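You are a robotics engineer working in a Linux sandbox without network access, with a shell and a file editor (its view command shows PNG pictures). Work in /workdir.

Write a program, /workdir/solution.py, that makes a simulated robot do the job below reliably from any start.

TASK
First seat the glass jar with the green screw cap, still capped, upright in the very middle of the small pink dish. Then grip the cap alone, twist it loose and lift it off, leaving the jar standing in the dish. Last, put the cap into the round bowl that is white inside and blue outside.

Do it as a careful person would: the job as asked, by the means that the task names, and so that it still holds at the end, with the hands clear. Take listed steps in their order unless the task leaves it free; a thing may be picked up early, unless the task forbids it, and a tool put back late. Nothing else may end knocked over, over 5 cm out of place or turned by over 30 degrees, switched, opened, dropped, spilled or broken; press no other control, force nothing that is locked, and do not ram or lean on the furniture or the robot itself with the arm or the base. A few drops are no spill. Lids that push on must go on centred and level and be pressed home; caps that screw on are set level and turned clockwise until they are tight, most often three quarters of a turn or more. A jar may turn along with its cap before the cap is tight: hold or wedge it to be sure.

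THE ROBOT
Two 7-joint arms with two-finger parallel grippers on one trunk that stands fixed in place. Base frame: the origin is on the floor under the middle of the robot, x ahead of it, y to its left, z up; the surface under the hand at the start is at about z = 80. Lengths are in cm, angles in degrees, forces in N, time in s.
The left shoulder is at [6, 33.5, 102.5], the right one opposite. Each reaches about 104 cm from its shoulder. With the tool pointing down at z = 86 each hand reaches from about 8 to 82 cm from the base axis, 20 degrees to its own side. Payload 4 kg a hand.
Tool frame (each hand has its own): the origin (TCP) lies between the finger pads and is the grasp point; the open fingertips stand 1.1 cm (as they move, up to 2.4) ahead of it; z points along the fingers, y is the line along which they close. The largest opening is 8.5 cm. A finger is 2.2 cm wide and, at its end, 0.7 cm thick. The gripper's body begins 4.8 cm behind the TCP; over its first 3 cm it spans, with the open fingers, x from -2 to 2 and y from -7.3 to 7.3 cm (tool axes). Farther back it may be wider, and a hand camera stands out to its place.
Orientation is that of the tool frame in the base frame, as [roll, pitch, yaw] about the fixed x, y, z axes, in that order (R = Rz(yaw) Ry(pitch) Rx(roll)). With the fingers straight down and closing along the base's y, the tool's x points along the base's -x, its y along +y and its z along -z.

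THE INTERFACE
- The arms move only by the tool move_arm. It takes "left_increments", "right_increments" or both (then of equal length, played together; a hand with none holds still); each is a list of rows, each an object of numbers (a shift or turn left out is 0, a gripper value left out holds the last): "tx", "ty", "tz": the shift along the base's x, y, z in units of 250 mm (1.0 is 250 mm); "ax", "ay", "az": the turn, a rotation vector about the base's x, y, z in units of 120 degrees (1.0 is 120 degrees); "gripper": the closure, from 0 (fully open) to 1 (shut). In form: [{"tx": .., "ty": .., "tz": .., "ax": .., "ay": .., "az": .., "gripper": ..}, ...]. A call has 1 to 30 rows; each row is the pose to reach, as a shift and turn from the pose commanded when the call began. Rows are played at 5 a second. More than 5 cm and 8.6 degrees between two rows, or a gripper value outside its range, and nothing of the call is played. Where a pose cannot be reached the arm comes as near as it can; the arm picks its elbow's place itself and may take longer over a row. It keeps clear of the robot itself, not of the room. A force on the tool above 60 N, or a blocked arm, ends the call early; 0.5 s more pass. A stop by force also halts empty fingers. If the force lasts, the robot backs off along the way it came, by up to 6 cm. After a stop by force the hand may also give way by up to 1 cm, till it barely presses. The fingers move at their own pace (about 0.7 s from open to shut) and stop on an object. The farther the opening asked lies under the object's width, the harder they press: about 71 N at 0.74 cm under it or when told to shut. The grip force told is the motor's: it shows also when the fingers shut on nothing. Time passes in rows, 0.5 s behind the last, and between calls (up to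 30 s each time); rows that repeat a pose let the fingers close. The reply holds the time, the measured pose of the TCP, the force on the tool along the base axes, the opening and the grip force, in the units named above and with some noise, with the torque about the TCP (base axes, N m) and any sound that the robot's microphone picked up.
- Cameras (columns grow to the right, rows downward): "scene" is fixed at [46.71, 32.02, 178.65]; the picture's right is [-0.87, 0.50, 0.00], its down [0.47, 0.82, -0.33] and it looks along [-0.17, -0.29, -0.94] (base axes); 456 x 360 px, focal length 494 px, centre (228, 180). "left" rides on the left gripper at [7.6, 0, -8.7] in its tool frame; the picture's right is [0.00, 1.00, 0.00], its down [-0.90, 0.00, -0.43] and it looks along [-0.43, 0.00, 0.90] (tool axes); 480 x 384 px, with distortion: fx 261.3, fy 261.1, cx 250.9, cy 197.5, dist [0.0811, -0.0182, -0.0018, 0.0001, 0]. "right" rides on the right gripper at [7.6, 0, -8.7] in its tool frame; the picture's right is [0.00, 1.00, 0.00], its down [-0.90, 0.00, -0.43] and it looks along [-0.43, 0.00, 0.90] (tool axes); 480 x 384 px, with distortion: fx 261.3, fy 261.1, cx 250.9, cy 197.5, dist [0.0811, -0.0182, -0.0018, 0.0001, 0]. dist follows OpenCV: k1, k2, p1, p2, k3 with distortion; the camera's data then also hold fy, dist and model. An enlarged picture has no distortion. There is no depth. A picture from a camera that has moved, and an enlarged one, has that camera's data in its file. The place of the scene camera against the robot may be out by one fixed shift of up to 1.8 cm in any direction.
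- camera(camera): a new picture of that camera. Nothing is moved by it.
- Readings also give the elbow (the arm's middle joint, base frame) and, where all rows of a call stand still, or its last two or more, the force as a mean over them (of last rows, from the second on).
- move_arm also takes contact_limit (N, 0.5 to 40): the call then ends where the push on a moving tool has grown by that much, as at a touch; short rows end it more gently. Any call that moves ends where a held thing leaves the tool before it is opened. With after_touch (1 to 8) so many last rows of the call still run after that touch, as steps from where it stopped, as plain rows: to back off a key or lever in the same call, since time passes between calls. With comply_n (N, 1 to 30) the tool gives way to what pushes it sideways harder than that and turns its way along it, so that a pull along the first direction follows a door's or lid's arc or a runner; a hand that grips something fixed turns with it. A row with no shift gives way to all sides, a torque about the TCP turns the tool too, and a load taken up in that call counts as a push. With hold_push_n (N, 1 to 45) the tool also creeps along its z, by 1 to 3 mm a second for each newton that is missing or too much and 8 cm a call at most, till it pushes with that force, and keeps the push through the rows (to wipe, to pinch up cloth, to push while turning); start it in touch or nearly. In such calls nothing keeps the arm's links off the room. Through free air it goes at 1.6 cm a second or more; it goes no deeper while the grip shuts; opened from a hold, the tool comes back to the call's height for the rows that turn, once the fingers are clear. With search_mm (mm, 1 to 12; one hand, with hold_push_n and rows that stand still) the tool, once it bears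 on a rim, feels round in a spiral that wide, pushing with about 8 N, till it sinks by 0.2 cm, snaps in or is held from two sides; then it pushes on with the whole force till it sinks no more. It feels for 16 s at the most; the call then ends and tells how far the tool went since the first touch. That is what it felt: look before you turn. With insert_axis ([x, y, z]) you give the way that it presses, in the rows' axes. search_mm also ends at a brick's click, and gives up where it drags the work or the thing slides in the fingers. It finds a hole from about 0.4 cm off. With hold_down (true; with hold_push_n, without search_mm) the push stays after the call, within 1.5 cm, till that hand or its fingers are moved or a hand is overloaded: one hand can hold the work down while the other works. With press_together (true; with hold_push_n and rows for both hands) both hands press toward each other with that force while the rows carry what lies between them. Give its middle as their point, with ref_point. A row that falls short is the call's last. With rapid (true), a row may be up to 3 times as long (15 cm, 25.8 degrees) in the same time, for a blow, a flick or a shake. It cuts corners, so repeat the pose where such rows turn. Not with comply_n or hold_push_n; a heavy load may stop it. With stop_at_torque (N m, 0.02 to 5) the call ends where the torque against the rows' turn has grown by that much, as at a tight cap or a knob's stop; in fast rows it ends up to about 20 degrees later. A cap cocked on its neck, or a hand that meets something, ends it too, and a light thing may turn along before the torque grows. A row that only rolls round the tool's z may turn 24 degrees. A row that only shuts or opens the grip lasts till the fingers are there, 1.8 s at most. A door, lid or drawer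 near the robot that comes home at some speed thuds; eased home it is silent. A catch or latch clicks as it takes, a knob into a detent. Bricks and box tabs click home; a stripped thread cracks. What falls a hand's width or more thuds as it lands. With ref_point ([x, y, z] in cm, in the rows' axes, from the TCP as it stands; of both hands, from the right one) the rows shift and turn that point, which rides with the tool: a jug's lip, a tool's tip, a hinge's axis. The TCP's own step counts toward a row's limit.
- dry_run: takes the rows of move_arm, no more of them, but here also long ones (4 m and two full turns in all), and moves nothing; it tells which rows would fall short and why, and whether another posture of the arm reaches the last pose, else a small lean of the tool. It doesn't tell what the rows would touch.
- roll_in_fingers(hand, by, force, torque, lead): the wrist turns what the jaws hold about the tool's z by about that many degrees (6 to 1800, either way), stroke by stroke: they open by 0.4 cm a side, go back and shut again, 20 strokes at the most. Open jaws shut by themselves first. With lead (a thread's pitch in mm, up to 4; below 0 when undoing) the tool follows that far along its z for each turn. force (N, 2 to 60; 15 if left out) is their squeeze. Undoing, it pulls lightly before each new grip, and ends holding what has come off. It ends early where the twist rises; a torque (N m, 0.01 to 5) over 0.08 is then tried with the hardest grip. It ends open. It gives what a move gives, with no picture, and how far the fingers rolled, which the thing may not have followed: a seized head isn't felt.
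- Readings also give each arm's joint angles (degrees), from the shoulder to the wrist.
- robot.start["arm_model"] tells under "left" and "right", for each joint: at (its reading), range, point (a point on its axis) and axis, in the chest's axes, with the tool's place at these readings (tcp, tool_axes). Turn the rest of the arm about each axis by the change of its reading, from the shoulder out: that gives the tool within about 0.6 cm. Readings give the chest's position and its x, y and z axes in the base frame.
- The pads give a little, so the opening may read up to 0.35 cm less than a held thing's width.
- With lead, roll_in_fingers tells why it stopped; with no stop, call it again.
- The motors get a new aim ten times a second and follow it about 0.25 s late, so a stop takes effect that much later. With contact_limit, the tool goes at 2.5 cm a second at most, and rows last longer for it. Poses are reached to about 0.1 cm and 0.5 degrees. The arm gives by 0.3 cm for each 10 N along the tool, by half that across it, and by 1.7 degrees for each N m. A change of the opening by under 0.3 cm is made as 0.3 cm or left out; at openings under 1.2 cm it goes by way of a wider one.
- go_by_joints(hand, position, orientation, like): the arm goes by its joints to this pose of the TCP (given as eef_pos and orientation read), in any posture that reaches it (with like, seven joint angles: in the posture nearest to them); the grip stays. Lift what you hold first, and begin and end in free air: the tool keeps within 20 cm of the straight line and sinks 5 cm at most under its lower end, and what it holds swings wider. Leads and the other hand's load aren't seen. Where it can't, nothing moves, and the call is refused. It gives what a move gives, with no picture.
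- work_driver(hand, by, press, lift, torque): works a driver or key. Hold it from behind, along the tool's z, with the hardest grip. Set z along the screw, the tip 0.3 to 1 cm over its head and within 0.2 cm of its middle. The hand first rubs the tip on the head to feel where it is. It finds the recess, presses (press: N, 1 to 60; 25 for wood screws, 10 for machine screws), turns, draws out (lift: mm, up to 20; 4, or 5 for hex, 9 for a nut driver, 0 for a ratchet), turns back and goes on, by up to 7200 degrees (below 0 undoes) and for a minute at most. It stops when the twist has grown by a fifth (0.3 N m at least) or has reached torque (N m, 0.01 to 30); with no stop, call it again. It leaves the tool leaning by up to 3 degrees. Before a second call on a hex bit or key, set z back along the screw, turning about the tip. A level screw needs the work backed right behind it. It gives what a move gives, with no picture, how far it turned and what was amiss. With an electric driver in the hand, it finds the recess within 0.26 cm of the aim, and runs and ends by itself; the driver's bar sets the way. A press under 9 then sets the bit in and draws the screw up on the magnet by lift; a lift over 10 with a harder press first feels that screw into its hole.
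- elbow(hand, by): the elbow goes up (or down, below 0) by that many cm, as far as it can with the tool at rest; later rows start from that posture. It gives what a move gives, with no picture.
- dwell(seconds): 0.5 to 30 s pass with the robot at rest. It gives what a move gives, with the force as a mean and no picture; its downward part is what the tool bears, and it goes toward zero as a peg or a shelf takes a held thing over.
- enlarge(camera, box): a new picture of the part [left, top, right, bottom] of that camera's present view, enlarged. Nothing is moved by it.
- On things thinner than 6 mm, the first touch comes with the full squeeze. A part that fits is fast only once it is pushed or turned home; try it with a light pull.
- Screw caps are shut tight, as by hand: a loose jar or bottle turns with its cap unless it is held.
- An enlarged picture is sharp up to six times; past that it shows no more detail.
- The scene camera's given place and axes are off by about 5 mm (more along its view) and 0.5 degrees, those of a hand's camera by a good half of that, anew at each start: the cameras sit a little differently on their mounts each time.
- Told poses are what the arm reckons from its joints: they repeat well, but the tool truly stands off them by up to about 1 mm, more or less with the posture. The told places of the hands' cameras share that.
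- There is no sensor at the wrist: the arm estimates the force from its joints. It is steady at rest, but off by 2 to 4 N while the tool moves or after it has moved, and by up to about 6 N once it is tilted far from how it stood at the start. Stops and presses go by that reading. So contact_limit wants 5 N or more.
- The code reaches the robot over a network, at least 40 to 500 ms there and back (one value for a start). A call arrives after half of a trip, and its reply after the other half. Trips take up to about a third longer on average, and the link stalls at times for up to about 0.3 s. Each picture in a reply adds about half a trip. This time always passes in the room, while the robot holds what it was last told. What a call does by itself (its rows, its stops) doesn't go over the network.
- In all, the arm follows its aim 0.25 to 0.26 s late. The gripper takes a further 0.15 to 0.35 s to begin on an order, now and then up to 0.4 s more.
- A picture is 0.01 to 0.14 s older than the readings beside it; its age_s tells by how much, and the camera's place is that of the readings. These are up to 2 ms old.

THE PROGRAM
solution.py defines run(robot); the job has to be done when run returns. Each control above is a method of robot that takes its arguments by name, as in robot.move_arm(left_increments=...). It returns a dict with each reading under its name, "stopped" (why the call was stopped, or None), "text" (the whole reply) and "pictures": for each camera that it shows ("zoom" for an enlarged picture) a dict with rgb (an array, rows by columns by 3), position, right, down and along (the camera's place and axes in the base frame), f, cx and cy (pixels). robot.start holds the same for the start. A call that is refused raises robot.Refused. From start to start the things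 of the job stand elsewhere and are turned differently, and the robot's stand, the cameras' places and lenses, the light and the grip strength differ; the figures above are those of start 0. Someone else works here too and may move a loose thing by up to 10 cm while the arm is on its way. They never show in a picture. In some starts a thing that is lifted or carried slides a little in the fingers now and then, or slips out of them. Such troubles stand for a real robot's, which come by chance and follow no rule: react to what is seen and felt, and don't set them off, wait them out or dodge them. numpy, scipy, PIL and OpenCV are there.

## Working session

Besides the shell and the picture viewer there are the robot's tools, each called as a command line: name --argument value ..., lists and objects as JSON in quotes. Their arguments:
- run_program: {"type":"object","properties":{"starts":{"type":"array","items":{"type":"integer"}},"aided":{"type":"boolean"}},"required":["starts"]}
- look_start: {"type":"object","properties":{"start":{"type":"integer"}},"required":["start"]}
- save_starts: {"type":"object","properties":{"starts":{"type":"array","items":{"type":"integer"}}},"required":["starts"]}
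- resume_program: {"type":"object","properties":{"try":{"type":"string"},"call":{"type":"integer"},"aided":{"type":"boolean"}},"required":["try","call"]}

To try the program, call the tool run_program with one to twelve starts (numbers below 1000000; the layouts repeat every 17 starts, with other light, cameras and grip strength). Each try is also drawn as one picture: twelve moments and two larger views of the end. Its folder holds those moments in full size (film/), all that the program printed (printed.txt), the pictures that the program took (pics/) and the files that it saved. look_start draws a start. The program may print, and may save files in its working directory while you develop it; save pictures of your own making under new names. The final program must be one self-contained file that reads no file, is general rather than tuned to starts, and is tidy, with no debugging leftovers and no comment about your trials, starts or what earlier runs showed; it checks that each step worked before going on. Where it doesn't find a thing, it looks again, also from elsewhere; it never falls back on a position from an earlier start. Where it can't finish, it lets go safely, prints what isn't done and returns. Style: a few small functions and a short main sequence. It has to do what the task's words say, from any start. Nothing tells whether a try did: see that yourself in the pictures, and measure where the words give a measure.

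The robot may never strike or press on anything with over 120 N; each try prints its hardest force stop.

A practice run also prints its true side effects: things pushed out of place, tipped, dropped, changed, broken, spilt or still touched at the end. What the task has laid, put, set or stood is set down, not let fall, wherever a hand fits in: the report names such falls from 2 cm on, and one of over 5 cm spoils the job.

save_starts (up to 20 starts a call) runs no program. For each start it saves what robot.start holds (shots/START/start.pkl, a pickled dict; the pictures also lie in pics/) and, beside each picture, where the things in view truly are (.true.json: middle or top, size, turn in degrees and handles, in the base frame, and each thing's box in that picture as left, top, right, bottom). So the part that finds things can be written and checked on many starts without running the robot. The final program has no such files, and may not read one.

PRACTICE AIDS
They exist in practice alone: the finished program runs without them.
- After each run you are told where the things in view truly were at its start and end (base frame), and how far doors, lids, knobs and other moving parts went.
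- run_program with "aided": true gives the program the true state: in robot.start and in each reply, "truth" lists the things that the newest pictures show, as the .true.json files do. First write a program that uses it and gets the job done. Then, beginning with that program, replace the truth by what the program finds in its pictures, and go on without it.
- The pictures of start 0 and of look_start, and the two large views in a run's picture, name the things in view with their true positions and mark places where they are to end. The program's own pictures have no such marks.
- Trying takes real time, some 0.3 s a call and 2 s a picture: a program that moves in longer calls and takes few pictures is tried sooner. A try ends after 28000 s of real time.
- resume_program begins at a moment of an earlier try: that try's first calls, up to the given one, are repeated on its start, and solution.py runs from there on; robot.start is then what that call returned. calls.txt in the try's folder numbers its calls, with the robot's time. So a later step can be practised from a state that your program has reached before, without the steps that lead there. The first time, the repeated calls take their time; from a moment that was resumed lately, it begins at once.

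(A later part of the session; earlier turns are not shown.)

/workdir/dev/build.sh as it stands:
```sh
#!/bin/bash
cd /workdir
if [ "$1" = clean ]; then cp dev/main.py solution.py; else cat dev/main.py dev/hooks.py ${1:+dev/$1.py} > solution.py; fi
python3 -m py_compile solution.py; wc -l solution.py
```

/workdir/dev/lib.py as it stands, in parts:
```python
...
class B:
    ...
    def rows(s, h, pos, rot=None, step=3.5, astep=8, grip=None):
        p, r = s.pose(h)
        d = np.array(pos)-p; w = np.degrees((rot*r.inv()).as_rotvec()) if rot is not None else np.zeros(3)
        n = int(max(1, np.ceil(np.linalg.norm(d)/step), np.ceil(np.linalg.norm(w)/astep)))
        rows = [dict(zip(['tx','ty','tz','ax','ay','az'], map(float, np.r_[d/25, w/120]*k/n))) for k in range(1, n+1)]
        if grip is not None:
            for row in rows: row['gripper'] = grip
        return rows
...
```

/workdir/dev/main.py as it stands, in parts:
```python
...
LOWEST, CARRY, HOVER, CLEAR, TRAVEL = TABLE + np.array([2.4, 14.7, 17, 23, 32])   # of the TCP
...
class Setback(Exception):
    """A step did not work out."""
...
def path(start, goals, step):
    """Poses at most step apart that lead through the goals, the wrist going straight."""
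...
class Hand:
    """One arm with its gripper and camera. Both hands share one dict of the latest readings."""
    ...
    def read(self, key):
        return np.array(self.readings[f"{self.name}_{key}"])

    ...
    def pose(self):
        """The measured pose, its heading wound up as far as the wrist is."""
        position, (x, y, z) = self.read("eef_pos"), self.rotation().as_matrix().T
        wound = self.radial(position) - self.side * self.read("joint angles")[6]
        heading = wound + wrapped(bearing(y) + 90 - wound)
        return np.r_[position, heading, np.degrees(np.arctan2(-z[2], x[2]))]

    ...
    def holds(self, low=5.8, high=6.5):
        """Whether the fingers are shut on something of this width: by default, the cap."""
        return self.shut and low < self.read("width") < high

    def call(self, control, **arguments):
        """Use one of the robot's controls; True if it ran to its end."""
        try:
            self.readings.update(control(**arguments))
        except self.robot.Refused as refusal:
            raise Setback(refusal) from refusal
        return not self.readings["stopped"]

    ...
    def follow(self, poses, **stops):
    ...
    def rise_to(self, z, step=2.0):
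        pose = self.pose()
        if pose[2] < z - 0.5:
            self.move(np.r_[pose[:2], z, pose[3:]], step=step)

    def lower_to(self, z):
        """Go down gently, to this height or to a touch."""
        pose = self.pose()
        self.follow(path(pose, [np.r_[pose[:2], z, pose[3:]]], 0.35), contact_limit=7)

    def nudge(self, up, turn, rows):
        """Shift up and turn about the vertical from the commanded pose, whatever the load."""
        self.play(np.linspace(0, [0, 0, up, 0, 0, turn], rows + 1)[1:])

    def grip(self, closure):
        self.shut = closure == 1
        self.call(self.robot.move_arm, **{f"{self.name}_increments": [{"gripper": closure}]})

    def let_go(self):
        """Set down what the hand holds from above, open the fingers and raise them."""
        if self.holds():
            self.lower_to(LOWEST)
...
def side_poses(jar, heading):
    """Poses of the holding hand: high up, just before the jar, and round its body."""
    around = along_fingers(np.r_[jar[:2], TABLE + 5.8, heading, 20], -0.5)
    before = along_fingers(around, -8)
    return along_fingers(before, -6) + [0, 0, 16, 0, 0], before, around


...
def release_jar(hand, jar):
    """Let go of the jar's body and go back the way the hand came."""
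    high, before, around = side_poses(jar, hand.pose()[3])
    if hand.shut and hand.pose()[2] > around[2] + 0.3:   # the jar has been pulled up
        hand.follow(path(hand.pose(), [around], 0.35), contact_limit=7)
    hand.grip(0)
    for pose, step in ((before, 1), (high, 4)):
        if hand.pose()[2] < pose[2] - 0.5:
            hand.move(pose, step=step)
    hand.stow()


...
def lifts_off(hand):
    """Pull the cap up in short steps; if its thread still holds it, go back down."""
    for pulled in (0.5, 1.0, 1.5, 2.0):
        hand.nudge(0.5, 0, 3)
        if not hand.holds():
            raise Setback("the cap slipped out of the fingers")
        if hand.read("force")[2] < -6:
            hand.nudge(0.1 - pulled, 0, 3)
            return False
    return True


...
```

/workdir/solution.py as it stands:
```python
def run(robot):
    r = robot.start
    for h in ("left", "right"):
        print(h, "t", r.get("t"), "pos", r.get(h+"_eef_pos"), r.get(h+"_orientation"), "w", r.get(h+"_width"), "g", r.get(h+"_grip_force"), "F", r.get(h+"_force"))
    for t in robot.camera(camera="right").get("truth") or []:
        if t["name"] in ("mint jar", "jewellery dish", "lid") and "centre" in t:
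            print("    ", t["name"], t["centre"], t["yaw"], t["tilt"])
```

resume_program --try "051_start3014" --call 75 --aided true

```text
start 3014: the program ran to its end; ended at 184 s after 1 calls; force stops 0; side effects: mint jar is still touched; picture: runs/056_start3014/film.png
truly, at the start (base frame, cm): mint jar middle [47.9, 7.2, 85.4], turned 65.0 degrees; jewellery dish top [53.6, 19.2, 80.3], turned 86.0 degrees; lid middle [47.9, 7.2, 90.4], turned 65.0 degrees; cereal bowl top [36.7, -7.9, 80.8], turned 8.0 degrees; calculator divide key middle [43.7, 37.9, 82.4], slid to -0.0 (shut 0.0, open 0.2); calculator times key middle [40.5, 37.9, 82.4], slid to -0.0 (shut 0.0, open 0.2); jewellery dish middle [53.6, 19.2, 80.9], turned 86.0 degrees; arcade game left button middle [38.5, -27.0, 88.2], slid to -0.0 (shut 0.0, open 0.3); arcade game middle [47.5, -37.0, 101.3], turned -90.0 degrees; calculator minus key middle [37.3, 37.9, 82.4], slid to -0.0 (shut 0.0, open 0.2); calculator nine key middle [43.7, 41.3, 82.4], slid to -0.0 (shut 0.0, open 0.2); calculator six key middle [40.5, 41.3, 82.4], slid to -0.0 (shut 0.0, open 0.2); calculator plus key middle [34.1, 37.9, 82.4], slid to -0.0 (shut 0.0, open 0.2); calculator three key middle [37.3, 41.3, 82.4], slid to -0.0 (shut 0.0, open 0.2); cereal bowl middle [36.7, -7.9, 83.4], turned 8.0 degrees; arcade game right button middle [38.5, -31.5, 88.2], slid to -0.0 (shut 0.0, open 0.3)
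truly, at the end (base frame, cm): mint jar middle [53.6, 19.3, 85.8], turned 150.0 degrees; jewellery dish top [53.7, 19.2, 80.3], turned 86.0 degrees; lid middle [53.6, 19.3, 90.9], turned -138.0 degrees; cereal bowl top [36.7, -7.9, 80.8], turned 8.0 degrees; jewellery dish middle [53.7, 19.2, 80.9], turned 86.0 degrees; calculator divide key middle [43.7, 37.9, 82.4], slid to -0.0 (shut 0.0, open 0.2); calculator times key middle [40.5, 37.9, 82.4], slid to -0.0 (shut 0.0, open 0.2); calculator nine key middle [43.7, 41.3, 82.4], slid to -0.0 (shut 0.0, open 0.2); calculator minus key middle [37.3, 37.9, 82.4], slid to -0.0 (shut 0.0, open 0.2); calculator six key middle [40.5, 41.3, 82.4], slid to -0.0 (shut 0.0, open 0.2); calculator middle [42.0, 43.0, 81.1], turned -90.0 degrees; calculator plus key middle [34.1, 37.9, 82.4], slid to -0.0 (shut 0.0, open 0.2); calculator eight key middle [43.7, 44.7, 82.4], slid to -0.0 (shut 0.0, open 0.2); calculator three key middle [37.3, 41.3, 82.4], slid to -0.0 (shut 0.0, open 0.2); calculator five key middle [40.5, 44.7, 82.4], slid to -0.0 (shut 0.0, open 0.2); calculator equals key middle [34.1, 41.3, 82.4], slid to -0.0 (shut 0.0, open 0.2)
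truly, parts that move: calculator divide key slides from 0 (shut) to 2 (open) mm: -0 at the start, -0 to -0 on the way, -0 at the end; calculator times key slides from 0 (shut) to 2 (open) mm: -0 at the start, -0 to -0 on the way, -0 at the end; arcade game left button slides from 0 (shut) to 3 (open) mm: -0 at the start, -0 to -0 on the way, -0 at the end; calculator minus key slides from 0 (shut) to 2 (open) mm: -0 at the start, -0 to -0 on the way, -0 at the end; calculator nine key slides from 0 (shut) to 2 (open) mm: -0 at the start, -0 to -0 on the way, -0 at the end; calculator six key slides from 0 (shut) to 2 (open) mm: -0 at the start, -0 to -0 on the way, -0 at the end; calculator plus key slides from 0 (shut) to 2 (open) mm: -0 at the start, -0 to -0 on the way, -0 at the end; calculator three key slides from 0 (shut) to 2 (open) mm: -0 at the start, -0 to -0 on the way, -0 at the end
left t 183.5 pos [53.72, 19.26, 91.98] [179.6, 0.1, -172.2] w 7.69 g 0.0 F [0.3, -1.1, 0.8]
right t 183.5 pos [53.33, 19.02, 85.99] [179.7, -69.9, 44.3] w 6.91 g 60.1 F [-2.7, -3.9, 0.6]
     mint jar [53.6, 19.3, 85.8] 150.0 0
     lid [53.6, 19.3, 90.9] -138.0 0
     jewellery dish [53.7, 19.2, 80.9] 86.0 0
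```

resume_program --try "051_start3014" --call 89 --aided true

```text
start 3014: the program ran to its end; ended at 211 s after 1 calls; force stops 0; side effects: mint jar is still touched; picture: runs/057_start3014/film.png
truly, at the start (base frame, cm): mint jar middle [47.9, 7.2, 85.4], turned 65.0 degrees; jewellery dish top [53.6, 19.2, 80.3], turned 86.0 degrees; lid middle [47.9, 7.2, 90.4], turned 65.0 degrees; cereal bowl top [36.7, -7.9, 80.8], turned 8.0 degrees; calculator divide key middle [43.7, 37.9, 82.4], slid to -0.0 (shut 0.0, open 0.2); calculator times key middle [40.5, 37.9, 82.4], slid to -0.0 (shut 0.0, open 0.2); jewellery dish middle [53.6, 19.2, 80.9], turned 86.0 degrees; arcade game left button middle [38.5, -27.0, 88.2], slid to -0.0 (shut 0.0, open 0.3); arcade game middle [47.5, -37.0, 101.3], turned -90.0 degrees; calculator minus key middle [37.3, 37.9, 82.4], slid to -0.0 (shut 0.0, open 0.2); calculator nine key middle [43.7, 41.3, 82.4], slid to -0.0 (shut 0.0, open 0.2); calculator six key middle [40.5, 41.3, 82.4], slid to -0.0 (shut 0.0, open 0.2); calculator plus key middle [34.1, 37.9, 82.4], slid to -0.0 (shut 0.0, open 0.2); calculator three key middle [37.3, 41.3, 82.4], slid to -0.0 (shut 0.0, open 0.2); cereal bowl middle [36.7, -7.9, 83.4], turned 8.0 degrees; arcade game right button middle [38.5, -31.5, 88.2], slid to -0.0 (shut 0.0, open 0.3)
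truly, at the end (base frame, cm): mint jar middle [53.7, 19.4, 86.8], turned 149.0 degrees; lid middle [53.7, 19.4, 92.0], turned 6.0 degrees; cereal bowl top [36.7, -7.9, 80.8], turned 8.0 degrees; jewellery dish middle [53.7, 19.2, 80.9], turned 86.0 degrees; calculator divide key middle [43.7, 37.9, 82.4], slid to -0.0 (shut 0.0, open 0.2); calculator times key middle [40.5, 37.9, 82.4], slid to -0.0 (shut 0.0, open 0.2); calculator nine key middle [43.7, 41.3, 82.4], slid to -0.0 (shut 0.0, open 0.2); calculator minus key middle [37.3, 37.9, 82.4], slid to -0.0 (shut 0.0, open 0.2); calculator six key middle [40.5, 41.3, 82.4], slid to -0.0 (shut 0.0, open 0.2); calculator middle [42.0, 43.0, 81.1], turned -90.0 degrees; calculator plus key middle [34.1, 37.9, 82.4], slid to -0.0 (shut 0.0, open 0.2); calculator eight key middle [43.7, 44.7, 82.4], slid to -0.0 (shut 0.0, open 0.2); calculator three key middle [37.3, 41.3, 82.4], slid to -0.0 (shut 0.0, open 0.2); calculator five key middle [40.5, 44.7, 82.4], slid to -0.0 (shut 0.0, open 0.2); calculator equals key middle [34.1, 41.3, 82.4], slid to -0.0 (shut 0.0, open 0.2); calculator two key middle [37.3, 44.7, 82.4], slid to -0.0 (shut 0.0, open 0.2)
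truly, parts that move: calculator divide key slides from 0 (shut) to 2 (open) mm: -0 at the start, -0 to -0 on the way, -0 at the end; calculator times key slides from 0 (shut) to 2 (open) mm: -0 at the start, -0 to -0 on the way, -0 at the end; arcade game left button slides from 0 (shut) to 3 (open) mm: -0 at the start, -0 to -0 on the way, -0 at the end; calculator minus key slides from 0 (shut) to 2 (open) mm: -0 at the start, -0 to -0 on the way, -0 at the end; calculator nine key slides from 0 (shut) to 2 (open) mm: -0 at the start, -0 to -0 on the way, -0 at the end; calculator six key slides from 0 (shut) to 2 (open) mm: -0 at the start, -0 to -0 on the way, -0 at the end; calculator plus key slides from 0 (shut) to 2 (open) mm: -0 at the start, -0 to -0 on the way, -0 at the end; calculator three key slides from 0 (shut) to 2 (open) mm: -0 at the start, -0 to -0 on the way, -0 at the end
left t 210.7 pos [53.79, 19.42, 92.1] [180.0, -0.2, -171.9] w 7.69 g 0.0 F [0.7, -1.4, 1.8]
right t 210.7 pos [53.32, 19.04, 85.95] [179.1, -70.2, 44.8] w 6.91 g 59.5 F [-1.4, -2.1, -4.0]
     mint jar [53.7, 19.4, 86.8] 149.0 0
     lid [53.7, 19.4, 92.0] 6.0 0
     jewellery dish [53.7, 19.2, 80.9] 86.0 0
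```

resume_program --try "051_start3014" --call 81 --aided true

```text
start 3014: the program ran to its end; ended at 195 s after 1 calls; force stops 0; side effects: mint jar is still touched; picture: runs/058_start3014/film.png
truly, at the start (base frame, cm): mint jar middle [47.9, 7.2, 85.4], turned 65.0 degrees; jewellery dish top [53.6, 19.2, 80.3], turned 86.0 degrees; lid middle [47.9, 7.2, 90.4], turned 65.0 degrees; cereal bowl top [36.7, -7.9, 80.8], turned 8.0 degrees; calculator divide key middle [43.7, 37.9, 82.4], slid to -0.0 (shut 0.0, open 0.2); calculator times key middle [40.5, 37.9, 82.4], slid to -0.0 (shut 0.0, open 0.2); jewellery dish middle [53.6, 19.2, 80.9], turned 86.0 degrees; arcade game left button middle [38.5, -27.0, 88.2], slid to -0.0 (shut 0.0, open 0.3); arcade game middle [47.5, -37.0, 101.3], turned -90.0 degrees; calculator minus key middle [37.3, 37.9, 82.4], slid to -0.0 (shut 0.0, open 0.2); calculator nine key middle [43.7, 41.3, 82.4], slid to -0.0 (shut 0.0, open 0.2); calculator six key middle [40.5, 41.3, 82.4], slid to -0.0 (shut 0.0, open 0.2); calculator plus key middle [34.1, 37.9, 82.4], slid to -0.0 (shut 0.0, open 0.2); calculator three key middle [37.3, 41.3, 82.4], slid to -0.0 (shut 0.0, open 0.2); cereal bowl middle [36.7, -7.9, 83.4], turned 8.0 degrees; arcade game right button middle [38.5, -31.5, 88.2], slid to -0.0 (shut 0.0, open 0.3)
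truly, at the end (base frame, cm): mint jar middle [53.7, 19.4, 86.8], turned 149.0 degrees; lid middle [53.7, 19.4, 92.0], turned -66.0 degrees; cereal bowl top [36.7, -7.9, 80.8], turned 8.0 degrees; jewellery dish middle [53.7, 19.2, 80.9], turned 86.0 degrees; calculator divide key middle [43.7, 37.9, 82.4], slid to -0.0 (shut 0.0, open 0.2); calculator times key middle [40.5, 37.9, 82.4], slid to -0.0 (shut 0.0, open 0.2); calculator nine key middle [43.7, 41.3, 82.4], slid to -0.0 (shut 0.0, open 0.2); calculator minus key middle [37.3, 37.9, 82.4], slid to -0.0 (shut 0.0, open 0.2); calculator six key middle [40.5, 41.3, 82.4], slid to -0.0 (shut 0.0, open 0.2); calculator middle [42.0, 43.0, 81.1], turned -90.0 degrees; calculator plus key middle [34.1, 37.9, 82.4], slid to -0.0 (shut 0.0, open 0.2); calculator eight key middle [43.7, 44.7, 82.4], slid to -0.0 (shut 0.0, open 0.2); calculator three key middle [37.3, 41.3, 82.4], slid to -0.0 (shut 0.0, open 0.2); calculator five key middle [40.5, 44.7, 82.4], slid to -0.0 (shut 0.0, open 0.2); calculator equals key middle [34.1, 41.3, 82.4], slid to -0.0 (shut 0.0, open 0.2); calculator two key middle [37.3, 44.7, 82.4], slid to -0.0 (shut 0.0, open 0.2)
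truly, parts that move: calculator divide key slides from 0 (shut) to 2 (open) mm: -0 at the start, -0 to -0 on the way, -0 at the end; calculator times key slides from 0 (shut) to 2 (open) mm: -0 at the start, -0 to -0 on the way, -0 at the end; arcade game left button slides from 0 (shut) to 3 (open) mm: -0 at the start, -0 to -0 on the way, -0 at the end; calculator minus key slides from 0 (shut) to 2 (open) mm: -0 at the start, -0 to -0 on the way, -0 at the end; calculator nine key slides from 0 (shut) to 2 (open) mm: -0 at the start, -0 to -0 on the way, -0 at the end; calculator six key slides from 0 (shut) to 2 (open) mm: -0 at the start, -0 to -0 on the way, -0 at the end; calculator plus key slides from 0 (shut) to 2 (open) mm: -0 at the start, -0 to -0 on the way, -0 at the end; calculator three key slides from 0 (shut) to 2 (open) mm: -0 at the start, -0 to -0 on the way, -0 at the end
left t 194.3 pos [53.74, 19.29, 92.15] [179.8, 0.2, -99.9] w 7.69 g 0.2 F [0.0, -2.4, 2.4]
right t 194.3 pos [53.3, 19.09, 85.97] [179.6, -69.7, 44.3] w 6.91 g 60.1 F [-1.0, -2.3, -3.1]
     mint jar [53.7, 19.4, 86.8] 149.0 0
     lid [53.7, 19.4, 92.0] -66.0 0
     jewellery dish [53.7, 19.2, 80.9] 86.0 0
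```

resume_program --try "051_start3014" --call 86 --aided true

```text
start 3014: the program ran to its end; ended at 206 s after 1 calls; force stops 0; side effects: mint jar is still touched; mint jar/cap is still touched; picture: runs/059_start3014/film.png
truly, at the start (base frame, cm): mint jar middle [47.9, 7.2, 85.4], turned 65.0 degrees; jewellery dish top [53.6, 19.2, 80.3], turned 86.0 degrees; lid middle [47.9, 7.2, 90.4], turned 65.0 degrees; cereal bowl top [36.7, -7.9, 80.8], turned 8.0 degrees; calculator divide key middle [43.7, 37.9, 82.4], slid to -0.0 (shut 0.0, open 0.2); calculator times key middle [40.5, 37.9, 82.4], slid to -0.0 (shut 0.0, open 0.2); jewellery dish middle [53.6, 19.2, 80.9], turned 86.0 degrees; arcade game left button middle [38.5, -27.0, 88.2], slid to -0.0 (shut 0.0, open 0.3); arcade game middle [47.5, -37.0, 101.3], turned -90.0 degrees; calculator minus key middle [37.3, 37.9, 82.4], slid to -0.0 (shut 0.0, open 0.2); calculator nine key middle [43.7, 41.3, 82.4], slid to -0.0 (shut 0.0, open 0.2); calculator six key middle [40.5, 41.3, 82.4], slid to -0.0 (shut 0.0, open 0.2); calculator plus key middle [34.1, 37.9, 82.4], slid to -0.0 (shut 0.0, open 0.2); calculator three key middle [37.3, 41.3, 82.4], slid to -0.0 (shut 0.0, open 0.2); cereal bowl middle [36.7, -7.9, 83.4], turned 8.0 degrees; arcade game right button middle [38.5, -31.5, 88.2], slid to -0.0 (shut 0.0, open 0.3)
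truly, at the end (base frame, cm): mint jar middle [53.7, 19.5, 87.4], turned 150.0 degrees; lid middle [53.7, 19.4, 92.6], turned 6.0 degrees; cereal bowl top [36.7, -7.9, 80.8], turned 8.0 degrees; jewellery dish middle [53.7, 19.2, 80.9], turned 86.0 degrees; calculator divide key middle [43.7, 37.9, 82.4], slid to -0.0 (shut 0.0, open 0.2); calculator times key middle [40.5, 37.9, 82.4], slid to -0.0 (shut 0.0, open 0.2); calculator nine key middle [43.7, 41.3, 82.4], slid to -0.0 (shut 0.0, open 0.2); calculator minus key middle [37.3, 37.9, 82.4], slid to -0.0 (shut 0.0, open 0.2); calculator six key middle [40.5, 41.3, 82.4], slid to -0.0 (shut 0.0, open 0.2); calculator middle [42.0, 43.0, 81.1], turned -90.0 degrees; calculator plus key middle [34.1, 37.9, 82.4], slid to -0.0 (shut 0.0, open 0.2); calculator eight key middle [43.7, 44.7, 82.4], slid to -0.0 (shut 0.0, open 0.2); calculator three key middle [37.3, 41.3, 82.4], slid to -0.0 (shut 0.0, open 0.2); calculator five key middle [40.5, 44.7, 82.4], slid to -0.0 (shut 0.0, open 0.2); calculator equals key middle [34.1, 41.3, 82.4], slid to -0.0 (shut 0.0, open 0.2); calculator two key middle [37.3, 44.7, 82.4], slid to -0.0 (shut 0.0, open 0.2)
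truly, parts that move: calculator divide key slides from 0 (shut) to 2 (open) mm: -0 at the start, -0 to -0 on the way, -0 at the end; calculator times key slides from 0 (shut) to 2 (open) mm: -0 at the start, -0 to -0 on the way, -0 at the end; arcade game left button slides from 0 (shut) to 3 (open) mm: -0 at the start, -0 to -0 on the way, -0 at the end; calculator minus key slides from 0 (shut) to 2 (open) mm: -0 at the start, -0 to -0 on the way, -0 at the end; calculator nine key slides from 0 (shut) to 2 (open) mm: -0 at the start, -0 to -0 on the way, -0 at the end; calculator six key slides from 0 (shut) to 2 (open) mm: -0 at the start, -0 to -0 on the way, -0 at the end; calculator plus key slides from 0 (shut) to 2 (open) mm: -0 at the start, -0 to -0 on the way, -0 at the end; calculator three key slides from 0 (shut) to 2 (open) mm: -0 at the start, -0 to -0 on the way, -0 at the end
left t 205.0 pos [53.75, 19.43, 92.74] [-179.7, 0.2, -100.4] w 6.04 g 58.9 F [1.9, -1.5, -9.6]
right t 205.0 pos [53.37, 19.14, 86.53] [179.1, -70.3, 44.8] w 6.91 g 59.6 F [-1.8, -3.4, 5.6]
     mint jar [53.7, 19.4, 87.4] 150.0 0
     lid [53.7, 19.4, 92.6] 6.0 0
     jewellery dish [53.7, 19.2, 80.9] 86.0 0
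```

```bash
cd /workdir && python3 - <<'EOF'
import re,glob,numpy as np
held=[];free=[]
for f in sorted(glob.glob('runs/*/log.txt')):
    L=open(f).read().split('\n'); rows=[];on=False
    for l in L:
        if l.startswith('UNSCREW'): on=True
        elif l.startswith('RELEASE') or l.startswith('!!'): on=False
        m=re.match(r'\s+#\d+ move [lr] (\d+) t [\d.]+ \[([^\]]*)\] \[[^\]]*\] F \[([^\]]*)\]',l)
        if on and m: rows.append((int(m[1]),float(m[2].split(',')[2]),float(m[3].split(',')[2])))
    i=0
    while i<len(rows):
        if rows[i][0]==3 and i and rows[i-1][0] in (9,16):
            j=i
            while j<len(rows) and rows[j][0]==3: j+=1
            rises=[rows[k][1]-rows[k-1][1] for k in range(i,j)]
            if j<len(rows) and rows[j][0]==8 and j-i==4: free.append(min(rises))
            elif j<len(rows) and rows[j][0]==1: held.append(rises[0])
            i=j
        else: i+=1
print('held first-step rise',len(held),np.round(np.percentile(held,[0,50,90,99,100]),2))
print('free smallest rise',len(free),np.round(np.percentile(free,[0,5,50,100]),2))
EOF
python3 - <<'EOF'
p='/workdir/dev/main.py'; s=open(p).read()
def sub(a,b):
    global s
    assert s.count(a)==1,a
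    s=s.replace(a,b)
sub('''    def grip(self, closure):
        self.shut = closure == 1
        self.call(self.robot.move_arm, **{f"{self.name}_increments": [{"gripper": closure}]})
''','''    def grip(self, closure):
        """Shut or open the fingers; from a hold they ease open, so that the thing settles between them."""
        easing = np.arange(1 - self.read("width") / 8.5, closure, -0.04)[:3] if self.holds(5, 8) else []
        self.shut = closure == 1
        for step in (*easing, closure):
            self.call(self.robot.move_arm, **{f"{self.name}_increments": [{"gripper": float(step)}]})
''')
sub('''    """Let go of the jar's body and go back the way the hand came."""
    high, before, around = side_poses(jar, hand.pose()[3])
    if hand.shut and hand.pose()[2] > around[2] + 0.3:   # the jar has been pulled up
        hand.follow(path(hand.pose(), [around], 0.35), contact_limit=7)
''','''    """Let go of the jar's body and go back the way the hand came."""
    high, before, around = side_poses(jar, hand.pose()[3])
    if hand.holds(6.5, 7.6):   # the jar may have risen in the fingers, so it is set down by touch
        hand.lower_to(around[2] - 1.6)
''')
sub('''        hand.nudge(0.5, 0, 3)
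        if not hand.holds():
            raise Setback("the cap slipped out of the fingers")
        if hand.read("force")[2] < -6:
''','''        z = hand.pose()[2]
        hand.nudge(0.5, 0, 3)
        if not hand.holds():
            raise Setback("the cap slipped out of the fingers")
        if hand.read("force")[2] < -6 or hand.pose()[2] < z + 0.25:
''')
open(p,'w').write(s)
EOF
cat > dev/stage10.py <<'EOF'
def _run(robot):
    readings = dict(robot.start)
    right = Hand(robot, "right", readings); right.shut = True
    robot.camera(camera="right")
    grip = right.grip
    def watched(c):
        robot.camera(camera="right"); grip(c); robot.camera(camera="right")
    right.grip = watched
    release_jar(right, np.array([53.65, 19.35, 91.5, 0]))
    robot.camera(camera="scene")
EOF
dev/build.sh stage10
```

```text
held first-step rise 16 [0.02 0.09 0.18 0.24 0.25]
free smallest rise 6 [0.37 0.39 0.44 0.46]
890 solution.py
```

resume_program --try "051_start3014" --call 96 --aided true

```text
start 3014: the program ran to its end; ended at 253 s after 14 calls; force stops 0; side effects: mint jar/cap is still touched; picture: runs/060_start3014/film.png
truly, at the start (base frame, cm): mint jar middle [47.9, 7.2, 85.4], turned 65.0 degrees; jewellery dish top [53.6, 19.2, 80.3], turned 86.0 degrees; lid middle [47.9, 7.2, 90.4], turned 65.0 degrees; cereal bowl top [36.7, -7.9, 80.8], turned 8.0 degrees; calculator divide key middle [43.7, 37.9, 82.4], slid to -0.0 (shut 0.0, open 0.2); calculator times key middle [40.5, 37.9, 82.4], slid to -0.0 (shut 0.0, open 0.2); jewellery dish middle [53.6, 19.2, 80.9], turned 86.0 degrees; arcade game left button middle [38.5, -27.0, 88.2], slid to -0.0 (shut 0.0, open 0.3); arcade game middle [47.5, -37.0, 101.3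], turned -90.0 degrees; calculator minus key middle [37.3, 37.9, 82.4], slid to -0.0 (shut 0.0, open 0.2); calculator nine key middle [43.7, 41.3, 82.4], slid to -0.0 (shut 0.0, open 0.2); calculator six key middle [40.5, 41.3, 82.4], slid to -0.0 (shut 0.0, open 0.2); calculator plus key middle [34.1, 37.9, 82.4], slid to -0.0 (shut 0.0, open 0.2); calculator three key middle [37.3, 41.3, 82.4], slid to -0.0 (shut 0.0, open 0.2); cereal bowl middle [36.7, -7.9, 83.4], turned 8.0 degrees; arcade game right button middle [38.5, -31.5, 88.2], slid to -0.0 (shut 0.0, open 0.3)
truly, at the end (base frame, cm): mint jar middle [53.8, 19.4, 85.8], turned 149.0 degrees; lid middle [53.7, 19.3, 96.7], turned 43.0 degrees; cereal bowl top [36.7, -7.9, 80.8], turned 8.0 degrees; jewellery dish middle [53.7, 19.2, 80.9], turned 86.0 degrees; calculator divide key middle [43.7, 37.9, 82.4], slid to -0.0 (shut 0.0, open 0.2); calculator times key middle [40.5, 37.9, 82.4], slid to -0.0 (shut 0.0, open 0.2); calculator nine key middle [43.7, 41.3, 82.4], slid to -0.0 (shut 0.0, open 0.2); calculator minus key middle [37.3, 37.9, 82.4], slid to -0.0 (shut 0.0, open 0.2); calculator six key middle [40.5, 41.3, 82.4], slid to -0.0 (shut 0.0, open 0.2); calculator middle [42.0, 43.0, 81.1], turned -90.0 degrees; calculator plus key middle [34.1, 37.9, 82.4], slid to -0.0 (shut 0.0, open 0.2); calculator eight key middle [43.7, 44.7, 82.4], slid to -0.0 (shut 0.0, open 0.2); arcade game start button middle [38.5, -39.0, 88.2], slid to -0.0 (shut 0.0, open 0.3); calculator three key middle [37.3, 41.3, 82.4], slid to -0.0 (shut 0.0, open 0.2); arcade game right button middle [38.5, -31.5, 88.2], slid to -0.0 (shut 0.0, open 0.3); calculator five key middle [40.5, 44.7, 82.4], slid to -0.0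 (shut 0.0, open 0.2)
truly, parts that move: calculator divide key slides from 0 (shut) to 2 (open) mm: -0 at the start, -0 to -0 on the way, -0 at the end; calculator times key slides from 0 (shut) to 2 (open) mm: -0 at the start, -0 to -0 on the way, -0 at the end; arcade game left button slides from 0 (shut) to 3 (open) mm: -0 at the start, -0 to -0 on the way, -0 at the end; calculator minus key slides from 0 (shut) to 2 (open) mm: -0 at the start, -0 to -0 on the way, -0 at the end; calculator nine key slides from 0 (shut) to 2 (open) mm: -0 at the start, -0 to -0 on the way, -0 at the end; calculator six key slides from 0 (shut) to 2 (open) mm: -0 at the start, -0 to -0 on the way, -0 at the end; calculator plus key slides from 0 (shut) to 2 (open) mm: -0 at the start, -0 to -0 on the way, -0 at the end; calculator three key slides from 0 (shut) to 2 (open) mm: -0 at the start, -0 to -0 on the way, -0 at the end
```

```bash
cd /workdir && d=$(ls -d runs/*_start3014 | tail -1); echo $d; sed 's/ q \[.*e \[[^]]*\]//' $d/log.txt | cut -c1-230
```

```text
runs/060_start3014
  #1 cam right TRUE jar [53.7, 19.4, 86.8] y149.0 t0 | lid [53.7, 19.3, 96.7] y43.0 t0 | dish [53.7, 19.2, 80.9] y86.0 t0
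RELEASE_JAR right [53.65 19.35 91.5   0.  ]
  #2 move r 5 t 226.8 [53.34, 19.09, 84.96] [179.3, -70.1, 44.6] F [-0.5, -2.0, -1.0] Tz 0.12 w 6.91 stopped in row 5 (right hand): the force on the tool changed by as much as was asked; the commanded pose now lies on the row's li
  #3 cam right TRUE jar [53.7, 19.4, 85.8] y149.0 t0 | lid [53.7, 19.3, 96.7] y43.0 t0 | dish [53.7, 19.2, 80.9] y86.0 t0
  #4 move r 1 t 229.1 [53.36, 19.04, 85.0] [-179.9, -69.8, 43.8] F [0.2, -2.7, -1.2] Tz 0.24 w 7.01  
  #5 move r 1 t 230.6 [53.36, 19.04, 84.98] [-179.9, -69.8, 43.8] F [0.2, -2.7, -1.2] Tz 0.24 w 7.28  
  #6 move r 1 t 232.2 [53.36, 19.04, 84.98] [-179.9, -69.8, 43.8] F [0.1, -2.7, -1.2] Tz 0.24 w 7.6  
  #7 move r 1 t 233.7 [53.36, 19.04, 84.98] [-179.9, -69.8, 43.8] F [0.1, -2.6, -1.1] Tz 0.24 w 8.53  
  #8 cam right TRUE jar [53.8, 19.4, 85.8] y149.0 t0 | lid [53.7, 19.3, 96.7] y43.0 t0 | dish [53.7, 19.2, 80.9] y86.0 t0
  #9 move r 9 t 236.9 [47.78, 13.8, 88.72] [179.5, -70.1, 44.4] F [0.5, -2.2, -0.5] Tz 0.26 w 8.53  
  #10 move r 5 t 238.8 [43.76, 9.92, 106.7] [-179.3, -70.2, 43.3] F [-1.7, -2.7, 0.1] Tz -0.05 w 8.53  
  #11 move r 8 t 241.3 [33.6, 5.75, 132.07] [167.5, -89.7, 67.4] F [-1.9, -2.4, -2.0] Tz 0.02 w 8.53  
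  #12 go_b r 0 t 248.2 [17.5, -17.1, 115.98] [179.8, -0.1, 54.9] F [2.6, 0.0, -1.0] Tz -0.04 w 8.53  
  #13 move r 15 t 252.2 [25.55, -37.7, 116.02] [-179.9, 0.1, -12.2] F [0.2, -1.2, -0.3] Tz 0.08 w 8.53  
  #14 cam scene TRUE jar [53.8, 19.4, 85.8] y149.0 t0 | lid [53.7, 19.3, 96.7] y43.0 t0 | dish [53.7, 19.2, 80.9] y86.0 t0
```

```bash
cd /workdir && sed -i 's/hand.pose()\[2\] < z + 0.25:/hand.pose()[2] < z + 0.3:/' dev/main.py && grep -l STAND_UP runs/*/log.txt; for f in dev/stage[5-9].py; do echo "-- $f"; head -20 $f; done
cat > dev/stage11.py <<'EOF'
def _run(robot):
    left = Hand(robot, "left", dict(robot.start)); left.shut = True
    robot.camera(camera="left"); left.grip(0); robot.camera(camera="left")
    left.rise_to(HOVER); robot.camera(camera="left")
EOF
dev/build.sh stage11
```

```text
runs/023_start2/log.txt
runs/023_start7/log.txt
runs/024_start10/log.txt
runs/035_start2/log.txt
-- dev/stage5.py

def run(robot):
    robot = _Robot(robot); readings = dict(robot.start); hand = Hand(robot, 'right', readings)
    n = hand.nudge
    def nudge(up, turn, rows, **k):
        r = n(up, turn, rows, **k)
        T = readings['right_torque'][2]; F = readings['right_force'][2]
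        if turn or up > 0:
            robot.camera(camera='right')
            print(up, turn, 'z', hand.pose()[2], 'Fz', F, 'Tz', T, 'w', readings['right_width'], readings['left_width'], readings['left_grip_force'], r, ' '.join(_truth().split('|')[:2]))
        return r
    hand.nudge = nudge
    try: unscrew(hand, np.r_[hand.pose()[:2], SEATED_TOP + 0.5, hand.pose()[3], 90])
    except Setback as e: print(e, readings['right_width'])
-- dev/stage6.py

def run(robot):
    robot = _Robot(robot); readings = dict(robot.start)
    name = 'left' if readings['left_width'] < 7 else 'right'
    hand = Hand(robot, name, readings); hand.shut = True
    hand.mount_error = np.r_[-0.27, 0.06, -0.2, np.radians([0.08, -0.21, 0])] * (name == "left")
    robot.camera(camera='scene')
    robot.camera(camera=name)
    if name == 'left': places = dict(jar=np.array([44.2, 21.8, 91.5, 0]), bowl=np.array([60.6, -12.2, 86.8, 0]), free=np.array([39.6, 5.2, 91.1, 0]))
    else: places = dict(jar=np.array([38.9, 12.6, 91.5, 0]), bowl=np.array([59.3, -7.4, 86.8, 0]), free=np.array([31, -10.1, 91.1, 0]))
    d = apart(places['jar'], places['bowl']); u = (places['bowl'] - places['jar'])[:2] / d
    try:
        for s in SPOTS:
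            s = s if s >= 0 else d + s
            hand.raise_elbow()
            hand.move(reach_over(hand, places['jar'][:2] + u * s, CARRY + 1, [(places['jar'], 3.6)]), step=3)
            hand.grip(0); hand.shut = True
            hand.call(robot.dwell, seconds=2)
            robot.camera(camera='scene'); robot.camera(camera=name)
            print('DROP at', round(s, 1), _truth())
-- dev/stage7.py

def run(robot):
    s = robot.start
    for k in ('t','right_eef_pos','right_orientation','right_force','right_torque','right_width','right_grip_force','left_eef_pos','left_force','left_torque','left_width','stopped'):
        print(k, s.get(k))
    r = robot.camera(camera='right'); robot.camera(camera='left')
    for t in r.get('truth', []):
        if t['name'] in ('mint jar','lid'): print(t)
-- dev/stage8.py

# staged: the first pull is read as no force; the third stroke raises a setback; the holder is raised before it lets go
_state = {'pulls': 0, 'turns': 0}
_nudge = Hand.nudge
def _staged_nudge(self, up, turn, rows, **k):
    r = _nudge(self, up, turn, rows, **k)
    if up == 0.5:
        _state['pulls'] += 1
        if _state['pulls'] <= 2: self.readings[self.name + '_force'] = [0, 0, 0]
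    if turn == 72:
        _state['turns'] += 1
        if _state['turns'] == 3: raise Setback('staged setback')
    return r
Hand.nudge = _staged_nudge
_release = release_jar
def release_jar(hand, jar):
    hand.nudge(1.0, 0, 4)
    _release(hand, jar)
-- dev/stage9.py

def run(robot):
    robot = _Robot(robot); readings = dict(robot.start); hand = Hand(robot, 'left', readings); hand.shut = True
    seat = hand.pose(); print('start', seat)
    seat[2] = 91.7; seat[4] = 90
    robot.camera(camera='left'); print(' '.join(_truth().split('|')[:3]))
    yaw = [t['yaw'] for t in _T['truth'] if t['name'] == 'jewellery dish'][0]; u = unit(yaw + 90)
    low = hand.lower_to
    def lower_to(z):
        low(z); p = hand.pose(); print('got %.2f z %.2f' % ((p[:2] - seat[:2]) @ u, p[2]))
    hand.lower_to = lower_to
    lower_into_dish(hand, seat, [0, 0, 0, yaw])
    hand.grip(0); hand.rise_to(HOVER); robot.camera(camera='left'); print(' '.join(_truth().split('|')[:3]))
884 solution.py
```

resume_program --try "051_start3018" --call 46 --aided true

```text
start 3018: the program ran to its end; ended at 91 s after 8 calls; force stops 0; side effects: none; picture: runs/061_start3018/film.png
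truly, at the start (base frame, cm): mint jar middle [49.5, 2.2, 85.4], turned -27.0 degrees; jewellery dish top [54.1, 21.3, 80.3], turned -90.0 degrees; lid middle [49.5, 2.2, 90.4], turned -27.0 degrees; cereal bowl top [45.4, -15.4, 80.8], turned -173.0 degrees; cereal bowl middle [45.4, -15.4, 83.4], turned -173.0 degrees; arcade game left button middle [43.5, -32.0, 88.2], slid to -0.0 (shut 0.0, open 0.3); arcade game right button middle [43.5, -36.5, 88.2], slid to -0.0 (shut 0.0, open 0.3); calculator plus key middle [39.1, 32.9, 82.4], slid to -0.0 (shut 0.0, open 0.2); calculator minus key middle [42.3, 32.9, 82.4], slid to -0.0 (shut 0.0, open 0.2); calculator times key middle [45.5, 32.9, 82.4], slid to -0.0 (shut 0.0, open 0.2); arcade game middle [52.5, -42.0, 101.3], turned -90.0 degrees; calculator equals key middle [39.1, 36.3, 82.4], slid to -0.0 (shut 0.0, open 0.2); calculator three key middle [42.3, 36.3, 82.4], slid to -0.0 (shut 0.0, open 0.2); calculator divide key middle [48.7, 32.9, 82.4], slid to -0.0 (shut 0.0, open 0.2); calculator six key middle [45.5, 36.3, 82.4], slid to -0.0 (shut 0.0, open 0.2); calculator nine key middle [48.7, 36.3, 82.4], slid to -0.0 (shut 0.0, open 0.2)
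truly, at the end (base frame, cm): mint jar middle [54.2, 21.3, 85.8], turned 64.0 degrees; lid middle [54.2, 21.3, 90.8], turned 64.0 degrees; cereal bowl top [45.4, -15.4, 80.8], turned -173.0 degrees; jewellery dish middle [54.1, 21.2, 80.9], turned -90.0 degrees; calculator divide key middle [48.7, 32.9, 82.4], slid to -0.0 (shut 0.0, open 0.2); calculator times key middle [45.5, 32.9, 82.4], slid to -0.0 (shut 0.0, open 0.2); calculator nine key middle [48.7, 36.3, 82.4], slid to -0.0 (shut 0.0, open 0.2); calculator minus key middle [42.3, 32.9, 82.4], slid to -0.0 (shut 0.0, open 0.2); calculator six key middle [45.5, 36.3, 82.4], slid to -0.0 (shut 0.0, open 0.2); calculator plus key middle [39.1, 32.9, 82.4], slid to -0.0 (shut 0.0, open 0.2); calculator middle [47.0, 38.0, 81.1], turned -90.0 degrees; calculator three key middle [42.3, 36.3, 82.4], slid to -0.0 (shut 0.0, open 0.2); calculator eight key middle [48.7, 39.7, 82.4], slid to -0.0 (shut 0.0, open 0.2); calculator five key middle [45.5, 39.7, 82.4], slid to -0.0 (shut 0.0, open 0.2); calculator two key middle [42.3, 39.7, 82.4], slid to -0.0 (shut 0.0, open 0.2); calculator seven key middle [48.7, 43.1, 82.4], slid to -0.0 (shut 0.0, open 0.2)
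truly, parts that move: arcade game left button slides from 0 (shut) to 3 (open) mm: -0 at the start, -0 to -0 on the way, -0 at the end; arcade game right button slides from 0 (shut) to 3 (open) mm: -0 at the start, -0 to -0 on the way, -0 at the end; calculator plus key slides from 0 (shut) to 2 (open) mm: -0 at the start, -0 to -0 on the way, -0 at the end; calculator minus key slides from 0 (shut) to 2 (open) mm: -0 at the start, -0 to -0 on the way, -0 at the end; calculator times key slides from 0 (shut) to 2 (open) mm: -0 at the start, -0 to -0 on the way, -0 at the end; calculator equals key slides from 0 (shut) to 2 (open) mm: -0 at the start, -0 to -0 on the way, -0 at the end; calculator three key slides from 0 (shut) to 2 (open) mm: -0 at the start, -0 to -0 on the way, -0 at the end; calculator divide key slides from 0 (shut) to 2 (open) mm: -0 at the start, -0 to -0 on the way, -0 at the end
```

```bash
cd /workdir && d=$(ls -d runs/*_start3018 | tail -1); echo $d; sed 's/ q \[.*e \[[^]]*\]//' $d/log.txt | cut -c1-230
```

```text
runs/061_start3018
  #1 cam left TRUE jar [54.0, 21.3, 85.8] y63.0 t0 | lid [54.0, 21.3, 90.8] y63.0 t0 | dish [54.1, 21.3, 80.9] y-90.0 t0 | bowl [45.4, -15.4, 83.4] y-173.0 t0
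  #2 move l 1 t 85.9 [54.13, 21.22, 91.89] [180.0, -0.1, -89.9] F [1.0, -0.1, 1.6] Tz 0.1 w 6.08  
  #3 move l 1 t 87.2 [54.03, 21.25, 91.81] [180.0, -0.1, -89.9] F [0.4, 1.1, 0.4] Tz 0.07 w 6.36  
  #4 move l 1 t 88.6 [54.03, 21.25, 91.81] [180.0, -0.1, -89.9] F [0.4, 1.0, 0.4] Tz 0.06 w 6.68  
  #5 move l 1 t 89.8 [54.03, 21.25, 91.81] [180.0, -0.1, -89.9] F [0.4, 1.0, 0.3] Tz 0.06 w 8.52  
  #6 cam left TRUE jar [54.2, 21.3, 85.8] y64.0 t0 | lid [54.2, 21.3, 90.8] y64.0 t0 | dish [54.1, 21.2, 80.9] y-90.0 t0
  #7 move l 3 t 91.1 [54.06, 21.24, 96.97] [180.0, -0.1, -89.9] F [-0.8, 0.3, 0.3] Tz 0.14 w 8.52  
  #8 cam left TRUE jar [54.2, 21.3, 85.8] y64.0 t0 | lid [54.2, 21.3, 90.8] y64.0 t0 | dish [54.1, 21.2, 80.9] y-90.0 t0
```

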